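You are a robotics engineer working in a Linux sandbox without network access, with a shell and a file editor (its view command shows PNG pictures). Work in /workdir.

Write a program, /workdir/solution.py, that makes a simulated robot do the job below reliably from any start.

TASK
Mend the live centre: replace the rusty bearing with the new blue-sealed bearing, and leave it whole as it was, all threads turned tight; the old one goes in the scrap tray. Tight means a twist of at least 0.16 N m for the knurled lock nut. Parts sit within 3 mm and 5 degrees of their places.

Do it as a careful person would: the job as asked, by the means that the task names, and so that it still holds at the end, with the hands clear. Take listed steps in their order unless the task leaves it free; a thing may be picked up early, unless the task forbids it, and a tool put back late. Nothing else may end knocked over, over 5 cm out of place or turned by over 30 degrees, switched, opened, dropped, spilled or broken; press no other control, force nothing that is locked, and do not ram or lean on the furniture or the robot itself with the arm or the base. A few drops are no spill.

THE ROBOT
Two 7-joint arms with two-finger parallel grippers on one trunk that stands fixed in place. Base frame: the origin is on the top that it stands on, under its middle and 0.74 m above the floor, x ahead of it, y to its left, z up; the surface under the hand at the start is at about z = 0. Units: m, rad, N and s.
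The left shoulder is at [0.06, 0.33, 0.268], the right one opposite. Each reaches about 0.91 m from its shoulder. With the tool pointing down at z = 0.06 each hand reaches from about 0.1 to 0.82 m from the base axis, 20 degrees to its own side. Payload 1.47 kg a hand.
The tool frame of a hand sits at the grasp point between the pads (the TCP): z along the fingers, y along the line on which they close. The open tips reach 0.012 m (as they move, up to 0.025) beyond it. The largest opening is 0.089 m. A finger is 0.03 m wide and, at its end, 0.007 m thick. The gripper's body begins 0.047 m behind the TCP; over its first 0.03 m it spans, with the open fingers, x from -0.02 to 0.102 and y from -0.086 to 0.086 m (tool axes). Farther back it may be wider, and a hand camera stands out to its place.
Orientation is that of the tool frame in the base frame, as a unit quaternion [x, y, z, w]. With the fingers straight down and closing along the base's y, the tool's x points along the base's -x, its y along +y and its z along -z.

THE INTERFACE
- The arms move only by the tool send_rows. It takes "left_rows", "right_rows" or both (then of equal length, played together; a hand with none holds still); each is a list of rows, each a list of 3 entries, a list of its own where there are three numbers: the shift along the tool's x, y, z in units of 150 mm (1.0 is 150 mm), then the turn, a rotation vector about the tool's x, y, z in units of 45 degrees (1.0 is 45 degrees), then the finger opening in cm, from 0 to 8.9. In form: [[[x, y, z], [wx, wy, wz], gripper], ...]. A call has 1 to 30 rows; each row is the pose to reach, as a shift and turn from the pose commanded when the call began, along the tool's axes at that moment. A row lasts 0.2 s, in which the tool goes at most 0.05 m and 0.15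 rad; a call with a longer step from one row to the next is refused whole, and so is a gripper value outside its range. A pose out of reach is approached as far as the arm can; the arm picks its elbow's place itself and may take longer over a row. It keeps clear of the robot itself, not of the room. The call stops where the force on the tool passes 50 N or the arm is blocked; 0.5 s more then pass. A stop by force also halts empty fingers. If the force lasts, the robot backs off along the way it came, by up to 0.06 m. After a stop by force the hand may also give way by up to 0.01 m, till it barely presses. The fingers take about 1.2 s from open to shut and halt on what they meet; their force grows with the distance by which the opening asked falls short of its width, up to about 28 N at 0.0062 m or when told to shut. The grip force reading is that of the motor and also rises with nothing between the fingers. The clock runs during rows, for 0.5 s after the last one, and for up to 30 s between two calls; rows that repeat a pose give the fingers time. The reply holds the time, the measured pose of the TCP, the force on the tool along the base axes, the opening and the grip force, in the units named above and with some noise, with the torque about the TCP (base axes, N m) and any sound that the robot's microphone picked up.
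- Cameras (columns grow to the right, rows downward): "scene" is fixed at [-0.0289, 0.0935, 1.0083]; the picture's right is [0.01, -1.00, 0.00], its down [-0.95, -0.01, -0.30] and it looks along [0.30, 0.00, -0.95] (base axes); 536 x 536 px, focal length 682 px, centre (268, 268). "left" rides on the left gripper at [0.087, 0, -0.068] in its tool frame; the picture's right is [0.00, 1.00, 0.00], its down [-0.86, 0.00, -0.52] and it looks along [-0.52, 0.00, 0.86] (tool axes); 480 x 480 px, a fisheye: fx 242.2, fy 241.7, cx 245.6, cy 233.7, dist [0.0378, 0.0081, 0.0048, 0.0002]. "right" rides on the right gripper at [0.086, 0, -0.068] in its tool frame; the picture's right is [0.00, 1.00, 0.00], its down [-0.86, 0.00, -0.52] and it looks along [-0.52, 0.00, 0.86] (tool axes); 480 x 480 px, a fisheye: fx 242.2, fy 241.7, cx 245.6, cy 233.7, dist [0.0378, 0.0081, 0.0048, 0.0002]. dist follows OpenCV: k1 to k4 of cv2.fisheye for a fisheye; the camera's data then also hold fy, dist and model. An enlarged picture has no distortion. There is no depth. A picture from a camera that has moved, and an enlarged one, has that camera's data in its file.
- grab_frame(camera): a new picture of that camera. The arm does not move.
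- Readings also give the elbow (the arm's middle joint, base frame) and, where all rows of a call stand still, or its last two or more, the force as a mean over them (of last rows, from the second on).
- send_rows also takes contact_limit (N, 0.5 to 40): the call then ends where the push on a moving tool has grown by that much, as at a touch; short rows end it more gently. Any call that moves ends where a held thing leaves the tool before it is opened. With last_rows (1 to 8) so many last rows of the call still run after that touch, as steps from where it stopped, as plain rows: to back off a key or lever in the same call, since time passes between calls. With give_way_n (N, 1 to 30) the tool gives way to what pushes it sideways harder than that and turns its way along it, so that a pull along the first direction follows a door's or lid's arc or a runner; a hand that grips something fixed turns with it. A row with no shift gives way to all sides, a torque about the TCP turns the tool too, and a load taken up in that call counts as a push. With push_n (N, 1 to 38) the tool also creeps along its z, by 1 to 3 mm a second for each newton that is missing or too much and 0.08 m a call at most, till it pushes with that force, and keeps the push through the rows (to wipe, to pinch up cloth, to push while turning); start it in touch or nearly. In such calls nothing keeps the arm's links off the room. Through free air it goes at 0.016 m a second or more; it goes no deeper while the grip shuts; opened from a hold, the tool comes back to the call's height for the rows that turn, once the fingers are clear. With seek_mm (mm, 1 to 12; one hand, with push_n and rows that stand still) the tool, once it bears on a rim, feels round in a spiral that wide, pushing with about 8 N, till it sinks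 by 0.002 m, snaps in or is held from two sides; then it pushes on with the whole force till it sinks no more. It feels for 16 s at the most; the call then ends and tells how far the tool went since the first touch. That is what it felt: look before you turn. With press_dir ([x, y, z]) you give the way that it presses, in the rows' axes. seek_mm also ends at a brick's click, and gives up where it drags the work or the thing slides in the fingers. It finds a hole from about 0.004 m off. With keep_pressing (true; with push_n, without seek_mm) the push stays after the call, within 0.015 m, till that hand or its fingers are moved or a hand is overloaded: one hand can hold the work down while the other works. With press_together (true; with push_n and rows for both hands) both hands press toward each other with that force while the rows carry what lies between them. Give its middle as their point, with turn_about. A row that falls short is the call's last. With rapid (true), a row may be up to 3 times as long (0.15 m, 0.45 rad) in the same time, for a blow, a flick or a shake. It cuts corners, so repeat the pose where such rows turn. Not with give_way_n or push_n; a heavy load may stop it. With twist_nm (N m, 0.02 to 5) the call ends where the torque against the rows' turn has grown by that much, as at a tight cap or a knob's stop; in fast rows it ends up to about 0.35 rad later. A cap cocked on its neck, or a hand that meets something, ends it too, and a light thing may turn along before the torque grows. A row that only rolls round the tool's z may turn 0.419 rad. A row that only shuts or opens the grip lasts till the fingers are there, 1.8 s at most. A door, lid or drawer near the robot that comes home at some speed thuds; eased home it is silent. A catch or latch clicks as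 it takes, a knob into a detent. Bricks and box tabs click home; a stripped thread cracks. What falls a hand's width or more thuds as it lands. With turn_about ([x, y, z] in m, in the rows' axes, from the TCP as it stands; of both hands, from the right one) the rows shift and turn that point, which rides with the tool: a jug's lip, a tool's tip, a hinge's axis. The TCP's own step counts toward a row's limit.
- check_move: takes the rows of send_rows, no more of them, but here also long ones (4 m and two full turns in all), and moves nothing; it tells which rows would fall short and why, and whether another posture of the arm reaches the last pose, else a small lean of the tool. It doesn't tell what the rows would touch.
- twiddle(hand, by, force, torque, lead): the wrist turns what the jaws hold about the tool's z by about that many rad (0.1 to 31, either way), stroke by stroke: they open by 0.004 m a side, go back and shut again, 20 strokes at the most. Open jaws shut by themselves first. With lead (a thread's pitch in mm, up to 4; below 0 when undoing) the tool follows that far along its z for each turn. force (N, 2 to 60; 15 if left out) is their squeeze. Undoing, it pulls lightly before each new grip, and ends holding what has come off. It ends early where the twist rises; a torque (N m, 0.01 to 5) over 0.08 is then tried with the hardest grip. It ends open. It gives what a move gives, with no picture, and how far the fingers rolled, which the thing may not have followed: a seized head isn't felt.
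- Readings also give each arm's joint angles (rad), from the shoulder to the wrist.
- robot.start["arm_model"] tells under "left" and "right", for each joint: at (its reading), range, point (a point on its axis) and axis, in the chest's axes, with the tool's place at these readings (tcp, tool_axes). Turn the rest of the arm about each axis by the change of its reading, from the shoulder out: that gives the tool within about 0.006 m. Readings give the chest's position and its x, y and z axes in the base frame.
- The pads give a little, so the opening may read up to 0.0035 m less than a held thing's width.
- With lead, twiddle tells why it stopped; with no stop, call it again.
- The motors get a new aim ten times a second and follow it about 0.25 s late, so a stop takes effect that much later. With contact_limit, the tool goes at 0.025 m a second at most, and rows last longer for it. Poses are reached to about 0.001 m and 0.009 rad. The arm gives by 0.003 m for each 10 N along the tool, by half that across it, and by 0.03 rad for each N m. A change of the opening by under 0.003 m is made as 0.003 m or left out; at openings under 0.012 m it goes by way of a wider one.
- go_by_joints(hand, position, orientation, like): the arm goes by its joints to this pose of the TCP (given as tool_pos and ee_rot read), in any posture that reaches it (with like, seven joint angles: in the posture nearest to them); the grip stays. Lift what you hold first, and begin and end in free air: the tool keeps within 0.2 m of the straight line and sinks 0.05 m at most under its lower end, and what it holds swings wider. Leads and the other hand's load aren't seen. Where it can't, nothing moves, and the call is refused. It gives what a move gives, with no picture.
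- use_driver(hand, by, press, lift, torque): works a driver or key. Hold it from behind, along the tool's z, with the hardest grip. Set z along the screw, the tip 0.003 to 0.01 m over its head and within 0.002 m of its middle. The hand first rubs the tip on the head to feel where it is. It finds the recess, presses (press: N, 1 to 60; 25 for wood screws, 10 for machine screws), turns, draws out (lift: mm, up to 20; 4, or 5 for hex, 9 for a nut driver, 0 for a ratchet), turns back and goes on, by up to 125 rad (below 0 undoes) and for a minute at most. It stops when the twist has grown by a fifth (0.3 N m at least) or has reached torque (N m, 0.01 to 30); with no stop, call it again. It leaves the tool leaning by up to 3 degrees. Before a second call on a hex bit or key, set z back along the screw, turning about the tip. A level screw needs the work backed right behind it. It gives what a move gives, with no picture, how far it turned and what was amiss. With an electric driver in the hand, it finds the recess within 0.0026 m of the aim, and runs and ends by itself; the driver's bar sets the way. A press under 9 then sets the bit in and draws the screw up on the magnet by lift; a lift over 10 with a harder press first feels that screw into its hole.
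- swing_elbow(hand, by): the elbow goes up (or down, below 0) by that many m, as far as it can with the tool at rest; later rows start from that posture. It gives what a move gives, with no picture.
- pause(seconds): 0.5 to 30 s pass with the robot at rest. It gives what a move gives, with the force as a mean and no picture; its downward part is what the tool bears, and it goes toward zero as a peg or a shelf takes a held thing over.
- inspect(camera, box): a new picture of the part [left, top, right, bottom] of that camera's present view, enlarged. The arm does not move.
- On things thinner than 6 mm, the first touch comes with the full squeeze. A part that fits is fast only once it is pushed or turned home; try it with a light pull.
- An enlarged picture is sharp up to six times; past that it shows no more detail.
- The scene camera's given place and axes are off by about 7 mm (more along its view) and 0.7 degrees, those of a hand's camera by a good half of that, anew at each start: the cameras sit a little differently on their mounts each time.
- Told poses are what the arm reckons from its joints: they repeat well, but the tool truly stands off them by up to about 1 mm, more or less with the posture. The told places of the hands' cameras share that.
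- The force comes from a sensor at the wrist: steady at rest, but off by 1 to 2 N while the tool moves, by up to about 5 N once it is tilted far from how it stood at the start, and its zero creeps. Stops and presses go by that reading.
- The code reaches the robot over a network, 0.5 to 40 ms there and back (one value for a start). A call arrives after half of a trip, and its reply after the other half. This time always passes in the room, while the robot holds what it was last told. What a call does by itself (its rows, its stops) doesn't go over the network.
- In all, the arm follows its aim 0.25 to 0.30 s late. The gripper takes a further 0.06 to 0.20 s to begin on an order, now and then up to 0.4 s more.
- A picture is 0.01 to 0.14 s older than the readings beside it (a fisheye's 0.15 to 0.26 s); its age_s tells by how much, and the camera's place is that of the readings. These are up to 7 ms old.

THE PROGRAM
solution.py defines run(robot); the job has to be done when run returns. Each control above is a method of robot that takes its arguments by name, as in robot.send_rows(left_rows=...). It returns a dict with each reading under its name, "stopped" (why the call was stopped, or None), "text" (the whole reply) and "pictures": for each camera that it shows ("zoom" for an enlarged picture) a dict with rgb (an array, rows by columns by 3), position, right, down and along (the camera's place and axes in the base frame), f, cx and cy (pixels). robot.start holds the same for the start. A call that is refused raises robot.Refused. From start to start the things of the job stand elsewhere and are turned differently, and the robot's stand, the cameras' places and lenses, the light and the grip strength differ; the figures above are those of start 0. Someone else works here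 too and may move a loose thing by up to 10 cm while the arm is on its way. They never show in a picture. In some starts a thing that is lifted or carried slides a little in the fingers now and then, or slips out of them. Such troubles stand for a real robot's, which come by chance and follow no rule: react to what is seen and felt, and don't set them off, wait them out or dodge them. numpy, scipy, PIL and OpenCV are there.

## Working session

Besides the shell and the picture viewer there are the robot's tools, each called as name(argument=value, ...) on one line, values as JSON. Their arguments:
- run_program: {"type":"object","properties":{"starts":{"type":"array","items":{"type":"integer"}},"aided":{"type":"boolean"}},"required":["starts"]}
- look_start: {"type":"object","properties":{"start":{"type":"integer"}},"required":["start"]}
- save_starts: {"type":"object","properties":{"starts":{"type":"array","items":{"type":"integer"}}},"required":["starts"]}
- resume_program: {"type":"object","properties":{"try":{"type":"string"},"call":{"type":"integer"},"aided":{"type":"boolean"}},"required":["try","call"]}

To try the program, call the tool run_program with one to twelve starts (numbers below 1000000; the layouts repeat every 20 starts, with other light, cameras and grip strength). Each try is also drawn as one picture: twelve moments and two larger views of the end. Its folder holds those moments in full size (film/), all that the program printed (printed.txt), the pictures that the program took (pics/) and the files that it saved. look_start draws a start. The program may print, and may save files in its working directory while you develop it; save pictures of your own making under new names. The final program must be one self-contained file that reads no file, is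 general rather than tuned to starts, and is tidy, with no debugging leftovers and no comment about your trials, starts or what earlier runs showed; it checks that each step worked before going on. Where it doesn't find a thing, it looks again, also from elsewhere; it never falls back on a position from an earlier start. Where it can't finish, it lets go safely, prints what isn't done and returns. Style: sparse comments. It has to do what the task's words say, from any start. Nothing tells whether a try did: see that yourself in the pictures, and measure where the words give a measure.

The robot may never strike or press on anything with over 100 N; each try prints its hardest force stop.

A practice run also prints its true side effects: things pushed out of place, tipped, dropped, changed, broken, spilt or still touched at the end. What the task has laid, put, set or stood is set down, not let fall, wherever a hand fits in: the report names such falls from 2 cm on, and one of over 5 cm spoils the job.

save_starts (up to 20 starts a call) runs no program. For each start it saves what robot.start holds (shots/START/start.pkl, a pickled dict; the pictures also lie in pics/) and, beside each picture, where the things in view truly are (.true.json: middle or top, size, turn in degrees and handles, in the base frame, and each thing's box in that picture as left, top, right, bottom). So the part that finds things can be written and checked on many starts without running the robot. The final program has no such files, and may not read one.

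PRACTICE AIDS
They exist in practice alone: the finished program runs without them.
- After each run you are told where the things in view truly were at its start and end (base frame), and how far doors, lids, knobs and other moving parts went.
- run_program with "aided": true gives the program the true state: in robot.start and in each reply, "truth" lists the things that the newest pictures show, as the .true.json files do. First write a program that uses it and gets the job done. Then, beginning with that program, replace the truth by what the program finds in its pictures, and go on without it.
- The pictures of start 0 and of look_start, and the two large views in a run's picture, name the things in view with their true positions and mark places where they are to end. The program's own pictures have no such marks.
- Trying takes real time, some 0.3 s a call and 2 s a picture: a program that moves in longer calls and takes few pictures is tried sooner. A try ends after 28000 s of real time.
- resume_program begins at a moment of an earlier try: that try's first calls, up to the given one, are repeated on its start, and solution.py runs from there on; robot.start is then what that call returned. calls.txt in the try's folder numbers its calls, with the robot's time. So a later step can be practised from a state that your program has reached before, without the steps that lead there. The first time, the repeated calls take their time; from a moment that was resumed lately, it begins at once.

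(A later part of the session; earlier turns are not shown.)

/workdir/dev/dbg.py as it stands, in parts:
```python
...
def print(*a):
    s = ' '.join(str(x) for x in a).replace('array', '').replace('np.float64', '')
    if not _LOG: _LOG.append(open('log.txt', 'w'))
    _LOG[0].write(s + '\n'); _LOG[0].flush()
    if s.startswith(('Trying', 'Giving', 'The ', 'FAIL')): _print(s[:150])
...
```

View /workdir/runs/048_start347/film.png

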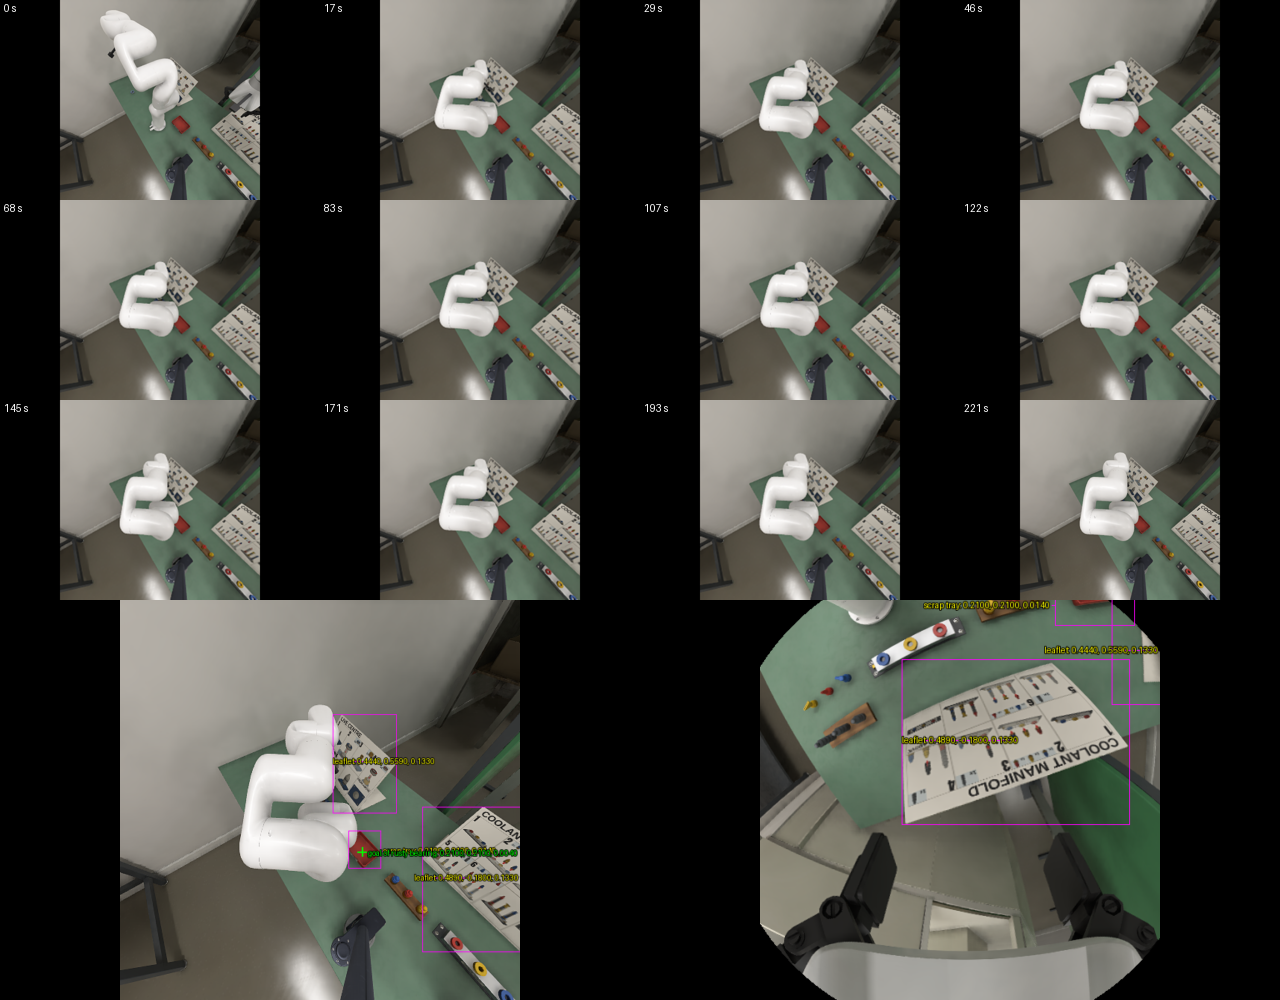

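```bash
cd /workdir; f=runs/048_start347/log.txt; n=$(grep -n "test lets" $f | cut -d: -f1 | head -1); sed -n "$n,$((n+42))p" $f | cut -c1-220; echo; f=runs/048_start346/log.txt; n=$(grep -n "test lets the cone head fall at 15 of 16" $f | cut -d: -f1 | head -1); sed -n "$n,$((n+34))p" $f | cut -c1-220; grep "felt cone" $f
```

```text
The test lets the cone head fall at 0 of 8 [0.193 0.555 0.162]
      #38 48.1 send2 p=[0.1923, 0.555, 0.1617] yaw=-158 tilt=0.1 F=[0.2, -0.1, 0.2] Tz=0.000 w=0.0547  
      #39 50.3 send3 p=[0.1926, 0.5565, 0.165] yaw=-158 tilt=0.3 F=[-1.2, 1.7, 5.6] Tz=-0.010 w=0.0000  
Trying again: the cone head has slipped out.
>> recover cone head t=50 #39
      #40 52.5 send1 p=[0.1924, 0.5563, 0.165] yaw=-158 tilt=0.3 F=[0.2, -0.1, -0.1] Tz=0.000 w=0.0685  
      #41 53.9 send4 p=[0.1923, 0.5541, 0.214] yaw=-158 tilt=0.3 F=[0.1, 0.0, -0.2] Tz=0.000 w=0.0685  
      #42 55.4 send1 p=[0.1923, 0.5542, 0.2139] yaw=-158 tilt=0.3 F=[0.1, 0.1, -0.1] Tz=0.000 w=0.0244  
      #43 56.5 go_b p=[0.2106, 0.5107, 0.2139] yaw=-158 tilt=0.5 F=[0.0, 0.2, -0.2] Tz=0.000 w=0.0244  
   hover left [0.2107 0.5107 0.2142] strain 0.00 q [-0.897 -0.876  0.021  2.77   0.012  1.243  2.648]
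      #45 61.5 send29 p=[0.2113, 0.5105, 0.1546] yaw=-158 tilt=0.3 F=[0.0, -0.3, 0.7] Tz=0.010 w=0.0244 {'contact_limit': 5} stopped in row 22 (left hand): the force on the tool changed
      #46 62.9 send4 p=[0.2103, 0.5105, 0.2147] yaw=-158 tilt=0.3 F=[0.1, 0.1, -0.2] Tz=0.000 w=0.0244  
   felt cone head True 20.9 mm over its seat
>> put_by cone head t=63 #46
>> pull_off cone head t=63 #46
      #47 64.2 send1 p=[0.2103, 0.5106, 0.2146] yaw=-158 tilt=0.3 F=[0.2, 0.1, -0.1] Tz=0.000 w=0.0685  
      #48 65.3 go_b p=[0.2102, 0.5107, 0.1768] yaw=-158 tilt=0.2 F=[0.2, 0.1, 0.4] Tz=0.010 w=0.0685  
   hover left [0.2107 0.5107 0.1769] strain 0.00 q [-0.913 -0.843  0.037  2.862  0.026  1.121  2.634]
      #50 67.8 send25 p=[0.2106, 0.5108, 0.1565] yaw=-157 tilt=0.3 F=[0.0, -0.3, 1.0] Tz=0.020 w=0.0685 {'contact_limit': 5} stopped in row 10 (left hand): the force on the tool changed
Trying again: the fingers met something on the way to the cone head.
>> recover cone head t=68 #50
      #51 69.1 send4 p=[0.2106, 0.5108, 0.2139] yaw=-158 tilt=0.2 F=[0.3, -0.1, -0.2] Tz=0.000 w=0.0685  
      #52 70.5 send1 p=[0.2106, 0.5107, 0.2139] yaw=-158 tilt=0.2 F=[0.3, 0.0, -0.1] Tz=0.000 w=0.0239  
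      #53 71.4 send1 p=[0.2106, 0.5107, 0.2139] yaw=-158 tilt=0.2 F=[0.3, 0.0, -0.1] Tz=0.000 w=0.0239  
   hover left [0.2107 0.5107 0.2142] strain 0.00 q [-0.902 -0.869  0.024  2.766  0.017  1.244  2.642]
      #55 76.3 send29 p=[0.2108, 0.5109, 0.1548] yaw=-158 tilt=0.2 F=[0.2, -0.4, 0.8] Tz=0.010 w=0.0239 {'contact_limit': 5} stopped in row 22 (left hand): the force on the tool changed
      #56 77.7 send4 p=[0.2104, 0.5104, 0.2141] yaw=-157 tilt=0.1 F=[0.3, -0.2, -0.1] Tz=-0.010 w=0.0239  
   felt cone head True 21.1 mm over its seat
>> put_by cone head t=78 #56
>> pull_off cone head t=78 #56
      #57 79.0 send1 p=[0.2105, 0.5105, 0.2142] yaw=-158 tilt=0.1 F=[0.2, -0.2, -0.1] Tz=0.000 w=0.0676  
      #58 80.1 go_b p=[0.2106, 0.5107, 0.177] yaw=-157 tilt=0.1 F=[0.0, -0.1, 0.0] Tz=0.000 w=0.0676  
   hover left [0.2107 0.5107 0.1771] strain 0.00 q [-0.895 -0.838  0.019  2.859  0.014  1.122  2.648]
      #60 82.6 send25 p=[0.2111, 0.5108, 0.1565] yaw=-157 tilt=0.5 F=[0.5, -1.0, 1.2] Tz=0.020 w=0.0676 {'contact_limit': 5} stopped in row 10 (left hand): the force on the tool changed
Trying again: the fingers met something on the way to the cone head.
>> recover cone head t=83 #60
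      #61 84.0 send4 p=[0.2108, 0.5106, 0.2137] yaw=-157 tilt=0.3 F=[0.2, 0.0, -0.1] Tz=0.000 w=0.0676  
      #62 85.5 send1 p=[0.2109, 0.5105, 0.2137] yaw=-157 tilt=0.2 F=[0.3, -0.1, 0.0] Tz=0.000 w=0.0244  
      #63 86.4 send1 p=[0.2109, 0.5105, 0.2137] yaw=-157 tilt=0.2 F=[0.2, 0.0, -0.1] Tz=0.000 w=0.0244  
   hover left [0.2107 0.5107 0.2142] strain 0.00 q [-0.904 -0.869  0.028  2.766  0.019  1.244  2.642]
      #65 91.3 send29 p=[0.2108, 0.5102, 0.1548] yaw=-157 tilt=0.3 F=[0.2, -0.2, 0.6] Tz=0.010 w=0.0244 {'contact_limit': 5} stopped in row 22 (left hand): the force on the tool changed
      #66 92.7 send4 p=[0.2109, 0.5104, 0.2145] yaw=-157 tilt=0.3 F=[0.3, -0.2, 0.1] Tz=0.000 w=0.0244  
   felt cone head True 21.1 mm over its seat

The test lets the cone head fall at 15 of 16 [0.211 0.01  0.162]
      #561 907.9 send17 p=[0.2101, 0.0096, 0.1625] yaw=56 tilt=0.0 F=[-0.3, -0.4, -0.1] Tz=0.010 w=0.0548  
      #562 909.8 send3 p=[0.2102, 0.0098, 0.1623] yaw=56 tilt=0.1 F=[-0.3, -0.4, -0.1] Tz=0.010 w=0.0000  
Trying again: the cone head has slipped out.
>> recover cone head t=910 #562
      #563 911.6 send1 p=[0.2101, 0.0099, 0.1622] yaw=56 tilt=0.1 F=[-0.4, -0.3, -0.2] Tz=0.010 w=0.0677  
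      #564 912.9 send4 p=[0.2108, 0.0097, 0.2141] yaw=56 tilt=0.1 F=[-0.6, -0.5, -0.1] Tz=0.010 w=0.0677  
      #565 914.3 send1 p=[0.2107, 0.0099, 0.2139] yaw=56 tilt=0.0 F=[-0.5, -0.5, -0.1] Tz=0.010 w=0.0237  
      #566 916.1 go_b p=[0.2101, 0.01, 0.2134] yaw=0 tilt=0.2 F=[-0.1, -0.5, 0.1] Tz=0.000 w=0.0237  
   hover left [0.2102 0.0099 0.2142] strain 0.00 q [ 1.089 -0.375  0.04   2.454  0.016  1.065  1.121]
      #568 921.0 send29 p=[0.2096, 0.0104, 0.1549] yaw=0 tilt=0.2 F=[-0.5, -0.8, 0.8] Tz=0.010 w=0.0237 {'contact_limit': 5} stopped in row 22 (left hand): the force on the tool changed
      #569 922.4 send4 p=[0.2102, 0.0097, 0.2143] yaw=0 tilt=0.1 F=[-0.5, -0.5, -0.1] Tz=0.010 w=0.0237  
   felt cone head True 21.2 mm over its seat
>> fit_on cone head t=922 #569
>> pull_off cone head t=922 #569
      #570 923.9 send1 p=[0.2103, 0.0096, 0.2142] yaw=0 tilt=0.1 F=[-0.4, -0.3, 0.1] Tz=0.000 w=0.0684  
      #571 924.9 go_b p=[0.2103, 0.0099, 0.1768] yaw=0 tilt=0.2 F=[-0.2, -0.5, -0.2] Tz=0.010 w=0.0684  
   hover left [0.2102 0.0099 0.1772] strain 0.00 q [ 1.056 -0.326  0.073  2.524  0.028  0.948  1.114]
      #573 927.6 send25 p=[0.2105, 0.0096, 0.1522] yaw=0 tilt=0.4 F=[-0.2, -0.8, 1.0] Tz=0.010 w=0.0684 {'contact_limit': 5} stopped in row 11 (left hand): the force on the tool changed
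Trying again: the fingers met something on the way to the cone head.
>> recover cone head t=928 #573
      #574 929.2 send5 p=[0.2104, 0.0102, 0.2145] yaw=0 tilt=0.2 F=[-0.1, -0.5, -0.1] Tz=0.010 w=0.0684  
      #575 930.7 send1 p=[0.2104, 0.0102, 0.2143] yaw=0 tilt=0.2 F=[-0.1, -0.5, -0.2] Tz=0.000 w=0.0244  
      #576 931.5 send1 p=[0.2104, 0.0102, 0.2143] yaw=-0 tilt=0.2 F=[-0.1, -0.4, 0.0] Tz=0.010 w=0.0244  
   hover left [0.2102 0.0099 0.2142] strain 0.00 q [ 1.04  -0.38   0.086  2.456  0.035  1.066  1.096]
      #578 936.6 send29 p=[0.2105, 0.0094, 0.1548] yaw=-0 tilt=0.2 F=[-0.7, -1.0, 0.9] Tz=0.000 w=0.0244 {'contact_limit': 5} stopped in row 22 (left hand): the force on the tool changed
      #579 937.9 send4 p=[0.2099, 0.0101, 0.2144] yaw=-0 tilt=0.1 F=[0.0, -0.4, -0.3] Tz=0.000 w=0.0244  
   felt cone head True 21.1 mm over its seat
>> fit_on cone head t=938 #579
>> pull_off cone head t=938 #579
      #580 939.5 send1 p=[0.21, 0.01, 0.2143] yaw=-0 tilt=0.2 F=[-0.2, -0.3, -0.2] Tz=0.000 w=0.0677  
      #581 940.4 go_b p=[0.2104, 0.01, 0.1774] yaw=-0 tilt=0.1 F=[-0.3, -0.7, -0.3] Tz=0.010 w=0.0677  
   hover left [0.2102 0.0099 0.1771] strain 0.00 q [ 1.089 -0.33   0.042  2.525  0.014  0.946  1.115]
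      #583 943.2 send25 p=[0.2103, 0.0094, 0.1522] yaw=-0 tilt=0.3 F=[-0.2, -0.6, 1.1] Tz=0.010 w=0.0677 {'contact_limit': 5} stopped in row 11 (left hand): the force on the tool changed
Trying again: the fingers met something on the way to the cone head.
   felt cone head False -6.0 mm over its seat
   felt cone head True 21.2 mm over its seat
   felt cone head True 21.1 mm over its seat
   felt cone head True 21.1 mm over its seat
   felt cone head True 21.3 mm over its seat
   felt cone head True 21.1 mm over its seat
   felt cone head True 21.3 mm over its seat
   felt cone head True 21.3 mm over its seat
   felt cone head True 21.5 mm over its seat
   felt cone head True 21.6 mm over its seat
   felt cone head True 21.2 mm over its seat
   felt cone head True 21.1 mm over its seat
```

```bash
cd /workdir; ls runs/048_start346/film runs/048_start347/film; python3 - <<'E'
import cv2,numpy as np
a=cv2.imread('runs/048_start346/film.png'); print(a.shape)
cv2.imwrite('dev/o.png',cv2.resize(a[600:],None,fx=1.3,fy=1.3,interpolation=cv2.INTER_CUBIC))
E
```

```text
runs/048_start346/film:
00_0s.png
01_37s.png
02_77s.png
03_133s.png
04_188s.png
05_261s.png
06_368s.png
07_508s.png
08_695s.png
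09_817s.png
10_956s.png
11_1085s.png

runs/048_start347/film:
00_0s.png
01_17s.png
02_29s.png
03_46s.png
04_68s.png
05_83s.png
06_107s.png
07_122s.png
08_145s.png
09_171s.png
10_193s.png
11_221s.png
(1000, 1280, 3)
```

View /workdir/dev/o.png

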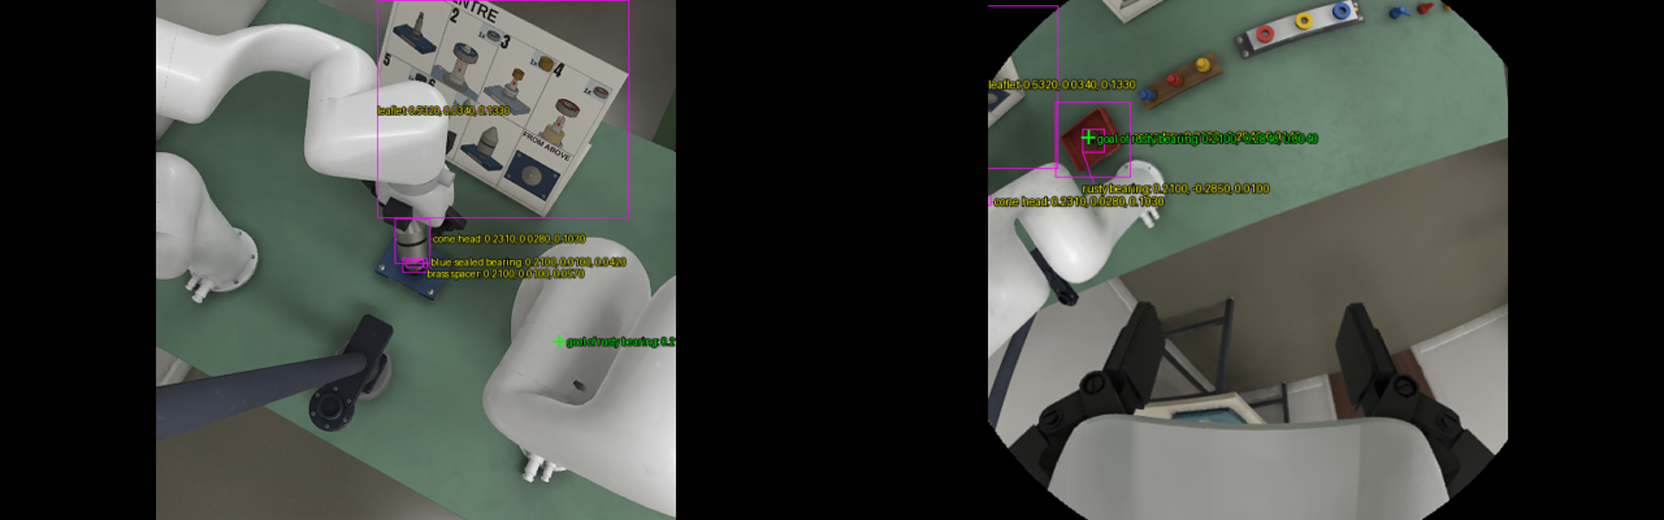

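```bash
cd /workdir; wc -l dev/p?.py; cat dev/p4.py
```

```text
  162 dev/p1.py
  265 dev/p2.py
  335 dev/p3.py
  628 dev/p4.py
 1390 total


# ---------------------------------------------------------------- the job

HOVER = 0.112
STROKE = 2.5
QUARTER = np.pi / 2
TIGHT = 0.16
PITCHES = [0, -0.2, 0.2, -0.4, 0.4, -0.55, 0.55, -0.7, 0.7, -0.85, 0.85]
SHIFTS = [0, -0.006, 0.006, -0.011, 0.011]
HEADINGS = np.arange(6) * np.pi / 3


def axis_in_hand(part, rots):
    """The part's axis in the tool's axes. Unless it is sided, the end nearer to the hand counts as its top."""
    axes = part.frame[:, 2] @ rots
    return axes * np.where(part.sided | (axes @ [0.3, 0, -1] > 0), 1, -1)[..., None]


def landing(part, axes):
    """The pitch at which the hand puts a part down, and the tilt at which that will rest: on foot, side or head."""
    skew, endwise = np.arctan2(axes[..., 0], -axes[..., 2]), abs(axes[..., 1]) > 0.7
    low, high, slack = (-0.45, 0.87, 0.72) if part.squat else (-0.7, 1.2, 0.2)
    lean = abs(skew - np.clip(skew, low, high))
    tilt = np.select([endwise, lean < slack, lean < QUARTER + 0.3], [QUARTER, 0, QUARTER], np.pi)
    return np.clip(skew - np.copysign(tilt, skew), low, high) * ~endwise, tilt


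def tip_poses(foot, headings, pitches, shifts):
    """Tool poses that bring the fingertips down to a point, and how awkward each is."""
    heading, shift, pitch = lattice(headings, shifts, pitches).reshape(-1, 3).T
    rots = rz(heading) @ DOWN @ ry(pitch)
    slope = rots[:, 2, :1]
    foot = foot + shift[:, None] * rz(heading)[:, :, 0] + UP * (0.015 * abs(slope) - 0.016 * slope ** 2)
    return foot - TIP * rots[:, :, 2] + 0.016 * slope * rots[:, :, 0], rots, abs(slope[:, 0]) / 2 + 40 * abs(shift)


def pick_poses(part, pitches=(0,), shifts=(0,)):
    """Tool poses that take a part with the ends of the pads, and how awkward each is."""
    axis = part.frame[:, 2]
    headings, foot = COMPASS, part.solid()[0] + (part.hold - TIP - part.height / 2) * UP
    if np.sin(part.tilt) > 0.1:
        endwise = part.squat and abs(axis[2]) < 0.2
        headings = np.arctan2(axis[1], axis[0]) + QUARTER * np.arange(0, 4, 1 if endwise else 2)
        foot = part.waist - 0.65 * part.rest(part.tilt) * UP
    places, rots, awkward = tip_poses(foot, headings, pitches, shifts)
    axes = axis_in_hand(part, rots)
    return places, rots, awkward + part.tilt + np.arccos(np.clip(-axes[:, 2], -1, 1)) + landing(part, axes)[1]


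def put_poses(grip, bases, frames):
    rots = frames @ DOWN @ ry(np.arctan2(grip[1][0], -grip[1][2]))
    return bases - rots @ grip[0], rots


class Job:
    def __init__(self, robot):
        self.link = Link(robot)
        self.arms = [Arm(self.link, name) for name in ('left', 'right')]
        self.things = make_things()
        self.plate, self.tray, self.spindle, self.cone, self.nut, self.red, self.spacer, self.rusty, self.blue = self.things
        self.stack = [self.spindle, self.rusty, self.spacer, self.red, self.nut, self.cone]
        self.arm = self.room = self.pilot = None
        self.zooms, self.blocked, self.shunned = [], [], []
        self.centred, self.misses = False, 0

    def steps(self):
        yield 'find the live centre', self.survey
        for part in (self.cone, self.nut, self.red, self.spacer):
            yield f'take off the {part.name}', lambda part=part: self.persist(self.put_by, part)
        yield 'put the rusty bearing in the scrap tray', lambda: self.persist(self.scrap, self.rusty)
        for part in (self.blue, self.spacer, self.red, self.nut, self.cone):
            yield f'fit the {part.name}', lambda part=part: self.persist(self.fit_on, part)

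    # Finding things

    def others(self, thing):
        return [other for other in (self.things if isinstance(thing, Part) else (self.plate, self.tray))
                if other.base is not None and other is not thing]

    def spot(self, thing, views, middle, reach, step=0.0025, least=0.48):
        finds = [find for view in views for find in search([view], thing, self.others(thing), middle, reach, step)]
        score, base, frame = max(finds, key=lambda find: find[0], default=(0, None, None))
        if score > least:
            thing.base, thing.frame = base, frame
        return score > least

    def glance(self):
        scene = View(self.link('grab_frame', camera='scene')['pictures']['scene'])
        return [scene, *[arm.look() for arm in self.arms]]

    def survey(self):
        pictures = self.link.readings['pictures']
        views = [View(pictures['scene']), *[View(pictures[arm.name], arm.pose()) for arm in self.arms]]
        for roll in (0.9, 0.9, 0.9, None):
            if self.spot(self.plate, views, [0.25, 0], 0.8):
                break
            if roll is None:
                raise Trouble('the live centre is not to be seen')
            for arm in self.arms:
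                arm.line(arm.pos + 0.03 * UP, rz(-roll * arm.sign * np.sign(arm.read('joint angles')[6])) @ arm.rot)
            views = self.glance()
        self.room = Room(self.plate.base, self.arms)
        self.take_in(views)
        self.choose_arm()
        self.calibrate()

    def take_in(self, views):
        for view in views:
            self.room.add_view(view)
        self.set_axis(self.plate.base)
        for thing in (self.tray, self.blue):
            self.spot(thing, views, self.plate.base, 0.5)
        for thing in (self.plate, self.tray, self.blue):
            if thing.base is not None:
                self.room.account_for(thing.solid())
        self.room.raise_walls(self.plate)

    def choose_arm(self):
        """Takes the arm that reaches everything most easily and moves the other one out of its way."""
        places = [thing.base for thing in (self.plate, self.tray, self.blue) if thing.base is not None]

        def effort(arm):
            own, other = [np.linalg.norm((places - arm.shoulder * [1, side, 1])[:, :2], axis=1) for side in (1, -1)]
            awkward = (own - 0.42) ** 2 + 5 * np.maximum(abs(own - 0.45) - 0.21, 0) + 2 * np.maximum(0.25 - other, 0)
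            return arm.effort(arm.posture(*pick_poses(self.rusty)[:2])).min() + awkward.sum()

        self.arm, idle = sorted(self.arms, key=effort)
        self.pilot = Pilot(self.arm, idle, self.room, self.things)
        pilot = Pilot(idle, self.arm, self.room, self.things)
        spots = np.concatenate([ring(radius, 0.48, 15, 1.85) for radius in (0.27, 0.33, 0.4)])
        spots, rots = np.repeat(idle.shoulder * FLAT + spots, len(YAWS), 0), np.tile(YAWS @ DOWN, (len(spots), 1, 1))
        joints = idle.posture(spots, rots)
        middles, radii = idle.spheres(joints, idle.opening)
        gap = np.min([distance(middles, rod(self.arm.shoulder + 0.2 * UP, place + 0.45 * UP, 0.0)) for place in places], 0)
        nearness = (np.maximum(0.45 + radii - gap, 0) ** 2).sum(-1)
        pilot.hover(spots, rots, 0.0, idle.opening, 15 * nearness)

    def tour(self, middle, headings, radius, height):
        """Yields views of a place from those of the headings that the hand can get to."""
        places = middle * FLAT + rz(headings) @ [radius, 0, height]
        rots = rz(headings + np.pi) @ DOWN
        joints = self.arm.posture(places, rots)
        cost = self.pilot.strain(joints, self.arm.opening)
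        order = [k for k in np.argsort(joints[:, 6]) if cost[k] < np.clip(np.sort(cost)[1] + 0.1, 2, 10)]
        gaps = abs(joints[order, 6] - self.arm.read('joint angles')[6])
        for k in order[::-1] if order and gaps[-1] < gaps[0] else order:
            if self.pilot.travel(places[k], rots[k], 25):
                view = self.arm.look()
                self.room.add_view(view)
                yield view

    def calibrate(self):
        """Finds the spindle's axis, and with it how the hand's camera sits on its mount."""
        arm, plate = self.arm, self.plate
        views = []
        for view in self.tour(plate.base, np.linspace(-1.75, 1.75, 5), 0.15, 0.34):
            views.append(view)
            self.zooms.append(arm.zoom(view, plate.base + 0.04 * UP, 0.1))
        if not self.spot(plate, views, plate.base, 0.1):
            raise Trouble('the live centre is not to be seen from above')
        self.take_in(views)
        for view in self.tour(plate.base, np.arange(5) * np.pi * 0.4, 0.0, 0.17):
            self.zooms.append(arm.zoom(view, plate.base + 0.04 * UP, 0.095))
        if self.fit_mount(0.02, (0.012, 0.008, 0.005, 0.003, 0.0015, 0.0015)) < 0.4:
            raise Trouble('the live centre does not look as it should')
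        for view in views:
            view.remount(arm.mount)
        self.take_in(views)

    def fit_mount(self, doubt, reaches):
        arm, plate = self.arm, self.plate

        def model(x):
            base = np.array([x[6], x[7], 0.0])
            for zoom in self.zooms:
                zoom.remount(x[:6])
            return [edge for zoom in self.zooms for edge in plate.edges(zoom, base, rz(x[8]) @ plate.frame)
                    + self.cone.edges(zoom, base + self.cone.seat * UP, np.eye(3))]

        spread = np.array([0.004] * 3 + [0.008] * 3 + [doubt, doubt, 0.2])
        x, share = fit(model, [*arm.mount, *plate.base[:2], 0], spread, reaches)
        arm.mount, plate.frame = x[:6], rz(x[8]) @ plate.frame
        self.set_axis(np.array([x[6], x[7], 0.0]))
        return share

    def set_axis(self, base):
        self.plate.base = base
        for part in self.stack:
            part.base, part.frame = base + part.seat * UP, np.eye(3)

    def confirm(self, thing):
        """Looks whether a thing still stands upright in its place, and measures that in an enlarged picture."""
        view = self.arm.look()
        zoom = self.arm.zoom(view, thing.solid()[0], thing.size + 0.03)
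        if not self.spot(thing, [view, zoom], thing.base, 0.025, 0.001, 0.7 if thing is self.tray else 0.4):
            return False
        x, share = fit(lambda x: thing.edges(zoom, thing.base + [x[0], x[1], 0], rz(x[2]) @ thing.frame), np.zeros(3),
                       np.array([0.01, 0.01, 0.2 if thing is self.tray else 1e-4]), (0.006, 0.003, 0.0015, 0.001))
        thing.base, thing.frame = thing.base + [x[0], x[1], 0], rz(x[2]) @ thing.frame
        return share > 0.35

    def hunt(self, thing):
        """Looks all round for a thing that may have moved or fallen, and closely at whatever may be it."""
        last, thing.base = self.plate.base if thing.base is None else thing.base, None
        others, finds = self.others(thing), []
        middles = last, self.plate.base, *self.plate.base + ring(0.25, count=4)
        for middle, least in zip(middles, (0.4, 0.3, 0.3, 0.3, 0.25, 0.2)):
            pairs = [(view, self.arm.zoom(view, middle * FLAT, 0.16)) for view in self.tour(middle, HEADINGS, 0.1, 0.3)]
            for views, reach in zip(zip(*pairs), (0.55, 0.18)):
                finds += [(score, base + thing.height / 2 * frame[:, 2], frame)
                          for score, base, frame in search(views, thing, others, middle, reach, 0.004, 2, True)]
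            finds.sort(key=lambda find: find[0])
            looks = 3
            while looks and finds and finds[-1][0] > least:
                _, centre, frame = finds.pop()
                if self.room.gap(centre[None] + 0.1 * UP) > 0:
                    if self.examine(thing, centre, frame):
                        return
                    looks -= 1
                others.append(replace(self.spindle, base=centre * FLAT, radius=0.008))
                finds = [find for find in finds if np.linalg.norm(find[1] - centre) > 0.015]
        raise Trouble(f'the {thing.name} is not to be found')

    def examine(self, thing, middle, frame):
        """Looks at a place from close by, in case of doubt twice. Returns whether the thing is there, and notes how."""
        zooms = []
        for headings, radius, height in ((HEADINGS, 0.095, 0.22), (HEADINGS + 0.5, 0.175, 0.33)):
            zooms += [self.arm.zoom(view, middle, thing.size + 0.05)
                      for view in self.tour(middle, headings, radius - thing.size, height)]
            score, base, frame = locate(zooms, thing, self.others(thing), middle, frame)
            middle = base + thing.height / 2 * frame[:, 2]
            if len(zooms) > 3 and not 0.33 < score < 0.7:
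                break
        if score > 0.47:
            thing.base, thing.frame = base, frame
        return score > 0.47

    # Handling parts

    def lower(self, pos, gently=0.035, limit=5, step=0.003):
        """Goes down to a place by feel, the last part of the way gently. Returns how far above it the hand stopped."""
        arm = self.arm
        if arm.pos[2] < pos[2] + gently or arm.line(pos + gently * way_back(arm.rot), step=0.005, contact_limit=10):
            arm.line(pos, step=step, contact_limit=limit)
        return arm.pose()[0][2] - pos[2]

    def rise(self, height):
        if height > self.arm.pos[2] + 0.002:
            self.arm.line(self.arm.pos + (height - self.arm.pos[2]) * way_back(self.arm.rot), step=0.015)

    def take(self, part, pos):
        arm = self.arm
        self.blocked.append((pos, arm.rot))
        if self.lower(pos, 2 * part.size + 0.01) > 0.003:
            raise Mishap(f'the fingers met something on the way to the {part.name}')
        arm.still(opening=0.0)
        axis = axis_in_hand(part, arm.rot)
        if not -0.005 < arm.excess(part, axis) < 0.0013:
            raise Mishap(f'the fingers have not closed on the {part.name} as they should')
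        self.blocked.pop()
        arm.held, self.centred = part, False
        arm.grip = (part.solid()[0] - arm.pos) @ arm.rot * [1, 0, 1] - part.height / 2 * axis, axis

    def centre(self, part):
        """Grips a standing part again after a quarter turn, which leaves it in the middle of the hand."""
        arm = self.arm
        first = arm.pose()[0]
        arm.opening = 2 * part.radius + 0.012
        arm.follow([(arm.pos, arm.rot, arm.opening), *self.roll(QUARTER)])
        arm.still(opening=0.0)
        second, rot = arm.pose()
        arm.grip, self.centred = (np.array([(first - second) @ rot[:, 0], 0, arm.grip[0][2]]), -UP), True

    def release(self):
        arm, part = self.arm, self.arm.held
        pos, rot = arm.pose()
        part.base, part.frame = pos + rot @ arm.grip[0], np.eye(3)
        arm.held = None
        arm.still(opening=2 * part.radius + 0.014)
        self.rise(max(HOVER, part.base[2] + part.height) + part.hold)

    def pull_off(self, part):
        arm = self.arm
        arm.still(1, 2 * part.radius + 0.016)
        places, rots, _ = pick_poses(part)
        lift = max(HOVER - part.base[2], 0.02)
        best = self.pilot.hover(places, rots, max(lift, part.height - part.hold + 0.035), arm.opening, spare=self.stack)
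        self.take(part, places[best])
        self.stack.remove(part)
        if not arm.line(places[best] + lift * UP, step=0.005):
            self.release()
            raise Mishap(f'the {part.name} does not come off')

    def hover_to_pick(self, part):
< truncated lines 302-317 >
...at the fingers cannot get round to a roomier place, with their tips on its top."""
        arm, pilot, middle = self.arm, self.pilot, part.waist
        arm.still(1, 0.0)
        lying = np.sin(part.tilt) > 0.8
        ways = np.outer([-1, 1], unit(np.cross(part.frame[:, 2], UP))) if lying else ring(1, count=8)
        crowding = pilot.cost((middle * FLAT + 0.04 * ways + TIP * UP)[:, None], YAWS @ DOWN, 0.05, [part])
        stroke = ways[np.argmin(np.median(crowding, 1))] * (1.4 * part.radius if lying else 0.04)
        # A lying part rolls half as far as the fingertips go, so they start behind its crest and take three strokes.
        top = middle + (part.rest(part.tilt) - 0.002) * UP - lying * stroke / 3
        places, rots, awkward = tip_poses(top, COMPASS, PITCHES, [0] if lying else SHIFTS)
        extra = 3 * awkward + pilot.approach_cost(places + stroke, rots, 0.06, 0.0, [part])
        best = pilot.hover(places + 0.02 * way_back(rots), rots, 0.04, 0.0, extra, [part])
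        back = way_back(rots[best])
        for place in places[best] + np.outer(range(3 if lying else 1), stroke / 2):
            arm.line(place + 0.03 * back, rots[best], step=0.005, contact_limit=10)
            self.lower(place - 0.006 * back, 1)
            arm.line(arm.pos + stroke, step=0.003, contact_limit=15, push_n=6, press_dir=(-UP @ arm.rot).tolist())
            arm.line(arm.pos + 0.05 * back, step=0.005, contact_limit=15)

    def pick_up(self, part):
        self.misses += 1
        if self.misses % 3 == 0:
            self.rake(part)
            self.hunt(part)
        self.arm.still(1, 2 * part.radius + 0.018)
        if part.base is None:
            self.hunt(part)
        elif part.upright:
            self.hover_to_pick(part)
            if not self.confirm(part):
                self.hunt(part)
        place, roomy = self.hover_to_pick(part)
        self.take(part, place)
        self.misses = 0
        if roomy:
            self.centre(part)
        else:
            self.shunned.append(place * FLAT)
        self.rise(self.arm.pos[2] + HOVER)

    def fetch(self, part):
        if self.arm.held:
            return
        if part not in self.stack:
            self.pick_up(part)
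        elif part is self.nut:
            self.unscrew()
        else:
            self.pull_off(part)

    def set_down(self, pos):
        short = self.lower(pos - 0.008 * way_back(self.arm.rot), 0.033, 4)
        if not 0.0005 < short < 0.021:
            raise Mishap(f'the {self.arm.held.name} was not felt to land')
        self.release()

    def free_spots(self, part):
        """The best places on the bench for putting a part by, and their costs."""
        spots = self.plate.base + np.concatenate([ring(radius, count=24) for radius in np.arange(0.1, 0.44, 0.03)])
        room = np.min([distance(spots, thing.solid()) - 0.03 * (thing is self.cone) for thing in self.others(part)], 0)
        room = np.minimum(room, self.room.gap(spots + 0.01 * UP)) - part.radius - 0.03 * (part is self.cone)
        reach = np.linalg.norm((spots - self.arm.shoulder)[:, :2], axis=1)
        ways = np.linspace(self.arm.pos * FLAT, spots, 8) + 0.25 * UP
        narrows = np.maximum(0.1 - clearance([self.room, self.pilot.other], ways), 0).mean(0)
        lengths = np.linalg.norm(spots - self.plate.base, axis=1) + np.linalg.norm(ways[-1] - ways[0], axis=1)
        cost = (np.maximum(5 - 100 * room, 0) ** 2 + 5 * lengths + 100 * narrows
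                + 100 * np.maximum(abs(reach - 0.45) - 0.17, 0))
        for spot in self.shunned:
            cost += 20 * (np.linalg.norm(spots - spot, axis=1) < 0.05)
        keep = np.argsort(cost)[:120]
        return spots[keep], cost[keep]

    def park(self, part):
        """Puts a part on the bench, as upright as the grip allows. One that is set on its rim is left to settle."""
        arm = self.arm
        spots, extra = self.free_spots(part)
        spots, flat = np.repeat(spots, len(YAWS), 0), np.tile(YAWS @ DOWN, (len(spots), 1, 1))
        opening = 2 * part.radius + 0.024
        turning = self.pilot.turning_cost(spots + part.hold * UP, flat, QUARTER, opening)
        retaking = self.pilot.approach_cost(spots + part.hold * UP, flat, HOVER, opening)
        retaking = np.minimum(retaking, 15) + np.minimum(turning, 15 if part.sided else 4)
        extra = extra + 2 * retaking.reshape(len(extra), -1).min(1)
        base, axis = arm.grip
        pitch, tilt = landing(part, axis)
        rots = flat @ ry(pitch)
        axes = rots @ axis
        places = spots + part.rest(np.arccos(np.clip(axes[0, 2], -1, 1))) * UP - rots @ (base + part.height / 2 * axis)
        places[:, 2] = np.maximum(places[:, 2], TIP * np.cos(pitch) + 0.015 * abs(np.sin(pitch)))
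        best = self.pilot.hover(places, rots, HOVER, opening, np.repeat(extra, len(YAWS)))
        self.shunned.append(spots[best])
        self.set_down(places[best])
        part.frame = rz(np.arctan2(axes[best, 1], axes[best, 0])) @ ry(tilt)
        part.base = self.shunned.pop() + part.rest(tilt) * UP - part.height / 2 * part.frame[:, 2]

    def put_by(self, part):
        """Stands a part on the bench, by way of its side if it is held the wrong way round."""
        for _ in range(4):
            self.fetch(part)
            self.park(part)
            if part.upright:
                return
        raise Mishap(f'the {part.name} could not be stood up')

    def hover_over_tray(self, part):
        arm, tray = self.arm, self.tray
        leans = np.repeat([0, -0.15, 0.15, -0.3, 0.3, -0.45, 0.45], len(YAWS))
        frames = turn(leans[:, None] * unit(np.cross(UP, tray.base - arm.shoulder))) @ np.tile(YAWS, (7, 1, 1))
        floor = UP * (tray.floor + part.radius * np.sin(abs(leans)))[:, None]
        places, rots = put_poses(arm.grip, tray.base + floor, frames)
        extra = 4 * abs(leans) + 2 * (rots[:, :, 1] @ tray.frame[:, 1]) ** 2
        return places[self.pilot.hover(places, rots, HOVER, 2 * part.radius + 0.014, extra, [tray])]

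    def is_scrapped(self, part):
        return (not self.arm.held and self.tray.base is not None and self.tray.covers(part.base)
                and part.solid()[0][2] < self.tray.floor + part.height)

    def scrap(self, part):
        tray = self.tray
        self.fetch(part)
        if self.arm.grip[1][2] > -0.9:
            self.put_by(part)
            self.pick_up(part)
        if tray.base is None:
            self.hunt(tray)
        self.hover_over_tray(part)
        if not self.confirm(tray):
            self.hunt(tray)
        self.set_down(self.hover_over_tray(part))
        part.base[2] = tray.floor
        if not self.confirm(tray):
            self.hunt(tray)
        if not self.is_scrapped(part):
            raise Mishap(f'the {part.name} is not in the tray')

    def fit_on(self, part):
        retrying = self.arm.held
        self.fetch(part)
        if retrying or self.arm.grip[1][2] > -0.998 or (part.sided and not self.centred):
            self.put_by(part)
            self.pick_up(part)
        if self.arm.grip[1][2] > -0.998:
            raise Mishap(f'the {part.name} could not be taken from straight above')
        if part is self.nut:
            self.screw_on()
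        else:
            self.slide_on(part)
        self.release()
        if not self.feel_for(part) or abs(part.base[2] - part.seat) > (0.0025 if part.squat else 0.0045):
            raise Mishap(f'the {part.name} does not lie on its seat')

    def slide_on(self, part):
        """Lowers a part over the spindle. Where it catches on a shoulder, feels round for the way on."""
        arm = self.arm
        places, rots = put_poses(arm.grip, self.plate.base + (part.seat - 0.003) * UP, YAWS)
        best = self.pilot.hover(places, rots, HOVER - part.seat + 0.003, 2 * part.radius + 0.014, spare=self.stack)
        seat = places[best]
        for width in (3, 3, 5):
            if self.lower(seat, 1, 8, 0.002) > 0.005:
                arm.still(5, push_n=10, seek_mm=width)
            if arm.pos[2] < seat[2] + 0.009:
                return
            arm.line(seat * FLAT + (arm.pos[2] + 0.005) * UP, rots[best])
        raise Mishap(f'the {part.name} does not go down to its seat')

    def feel_for(self, part):
        """Feels for a part with the fingertips astride the spindle. Returns whether it is there, and notes how high."""
        arm = self.arm
        below = self.plate.base + (part.seat + part.shoulder + TIP - 0.006) * UP
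        lift = SPINDLE_TOP + 0.03 - part.seat
        self.rise(below[2] + lift)
        arm.still(1, 0.024)
        self.stack = [other for other in self.stack if other is not part]
        part.base, part.frame = self.plate.base + SPINDLE_TOP * UP, np.eye(3)
        self.pilot.hover(np.tile(below, (len(YAWS), 1)), YAWS @ DOWN, lift, arm.opening, spare=[*self.stack, part])
        short = self.lower(below, 1)
        self.rise(below[2] + lift)
        part.base[2] = part.seat + short - 0.006
        if short > 0.003:
            self.stack.append(part)
        return short > 0.003

    # The nut

    def roll(self, angle, step=0.418, lead=0.0):
        """Poses that turn the hand about the upright, anticlockwise from above, rising by the lead at each turn."""
        arm = self.arm
        angles = np.linspace(0, angle, int(abs(angle) / step) + 2)[1:]
        return [(arm.pos + lead * a / (2 * np.pi) * UP, rz(a) @ arm.rot, arm.opening) for a in angles]

    def hover_for_nut(self, angle):
        """Goes over the spindle, turned so that the wrist is free for a stroke."""
        arm, nut = self.arm, self.nut
        rots = YAWS @ DOWN
        places = self.plate.base + nut.seat * UP - rots @ (arm.grip[0] if arm.held else nut.hold * UP)
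        turning = self.pilot.turning_cost(places, rots, angle, 0.045, self.stack)
        self.pilot.hover(places, rots, HOVER - nut.seat, 0.045, turning, self.stack)

    def regrip(self, rot, height):
        """Opens the hand, turns it back and shuts it on the nut again. Returns the force and twist while it was open."""
        arm = self.arm
        arm.opening = 2 * self.nut.radius + 0.012
        back = self.roll(Rotation.from_matrix(rot @ arm.rot.T).as_rotvec()[2])
        pos = self.plate.base + (height + self.nut.hold) * UP
        arm.follow([(arm.pos, arm.rot, arm.opening), *back, (pos, rot, arm.opening)])
        zero = arm.read('wrist_force')[2], arm.read('ft_torque')[2]
        arm.still(1, 0.0)
        return zero

    def unscrew(self):
        arm, nut = self.arm, self.nut
        arm.still(1, 2 * nut.radius + 0.014)
        self.hover_for_nut(STROKE)
        start, weight = arm.rot, arm.read('wrist_force')[2]
        self.take(nut, nut.base + nut.hold * UP)
        height, centres = nut.base[2], []
        for stroke in range(26):
            before = arm.pose()[0]
            poses = self.roll(STROKE, 0.418 if stroke else 0.12, PITCH)
            arm.follow([*poses, *[(poses[-1][0] + 0.003 * UP, *poses[-1][1:])] * 3])
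            height = min(height + PITCH * STROKE / (2 * np.pi), SPINDLE_TOP)
            if weight - arm.read('wrist_force')[2] < 3 and arm.line(arm.pos + 0.012 * UP, step=0.002, contact_limit=6):
                self.stack.remove(nut)
                arm.grip = nut.hold * UP, -UP
                self.fit_mount(1e-6, (0.003, 0.0015, 0.0015))
                self.rise(HOVER + nut.hold)
                return
            # A nut that sits off the hand's axis leads the hand round the spindle's.
            after, rot = arm.pose()
            chord = start[:, 0] - rot[:, 0]
            offset = (after - before) @ chord / (chord @ chord)
            centres.append((before + after + offset * (start[:, 0] + rot[:, 0])) / 2)
            self.set_axis(np.mean(centres[len(centres) // 2:], 0) * FLAT)
            weight, _ = self.regrip(start, height)
        self.release()
        raise Mishap('the lock nut does not come off')

    def screw_on(self):
        arm, nut = self.arm, self.nut
        self.hover_for_nut(-STROKE)
        start, height = arm.rot, SPINDLE_TOP
        if self.lower(arm.pos + (nut.seat + 0.003 - HOVER) * UP, 1, 4, 0.002) < 0.004:
            arm.grip = arm.grip[0] - nut.height * UP, UP
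            raise Mishap('the lock nut slides over the thread, so it may be upside down')
        for stroke in range(26):
            free = arm.follow(self.roll(-STROKE, 0.418 if stroke else 0.1, PITCH), twist_nm=0.12)
            height = max(height - free * PITCH * STROKE / (2 * np.pi), nut.seat)
            _, zero = self.regrip(start, height)
            if not free:
                if self.tighten(zero):
                    return
                self.regrip(start, height)
        self.release()
        raise Mishap('the lock nut does not come tight')

    def tighten(self, zero):
        """Turns on in small steps and reads the twist at rest. Returns whether the nut has borne enough of it."""
        most = 0.0
        for _ in range(35):
            self.arm.follow(self.roll(-0.04) * 3)
            most = max(most, self.arm.read('ft_torque')[2] - zero)
            if most > 2 * TIGHT:
                break
        print(f'The lock nut has taken {most:.2f} N m.')
        return most > 1.4 * TIGHT

    # Seeing it through

    def persist(self, step, part):
        for attempt in range(12):
            try:
                if attempt:
                    self.recover(part)
                return step(part)
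            except Mishap as mishap:
                print(f'Trying again: {mishap}.')
        if not (part is self.rusty and self.is_scrapped(part)):
            raise Trouble(f'the {part.name} could not be handled')
        self.rise(HOVER + part.hold)

    def recover(self, part):
        """Backs off and, unless the hand still holds the part, finds out where it has got to."""
        arm, last = self.arm, part.base
        if arm.held:
            self.rise(HOVER + part.hold)
            return
        if not arm.opening:
            arm.still(1, 2 * part.radius + 0.016)
        if not self.feel_for(part):
            part.base = last
            self.hunt(part)

    def withdraw(self):
        """Puts down what the hand may still hold and takes the hand clear."""
        arm = self.arm
        with suppress(Mishap):
            if arm.held:
                self.rise(HOVER + arm.held.hold)
                self.park(arm.held)
        with suppress(Mishap):
            if arm.held:
                arm.line(arm.pos * FLAT, step=0.003, contact_limit=4)
                self.release()
        self.rise(0.22)


def run(robot):
    job = Job(robot)
    steps = list(job.steps())
    try:
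        while steps:
            steps[0][1]()
            steps.pop(0)
        print('The live centre is mended.')
    except (Trouble, Mishap, robot.Refused) as trouble:
        print(f'Giving up: {trouble}. Not done: {"; ".join(name for name, _ in steps)}.')
    if job.arm:
        with suppress(Trouble, Mishap, robot.Refused):
            job.withdraw()
```

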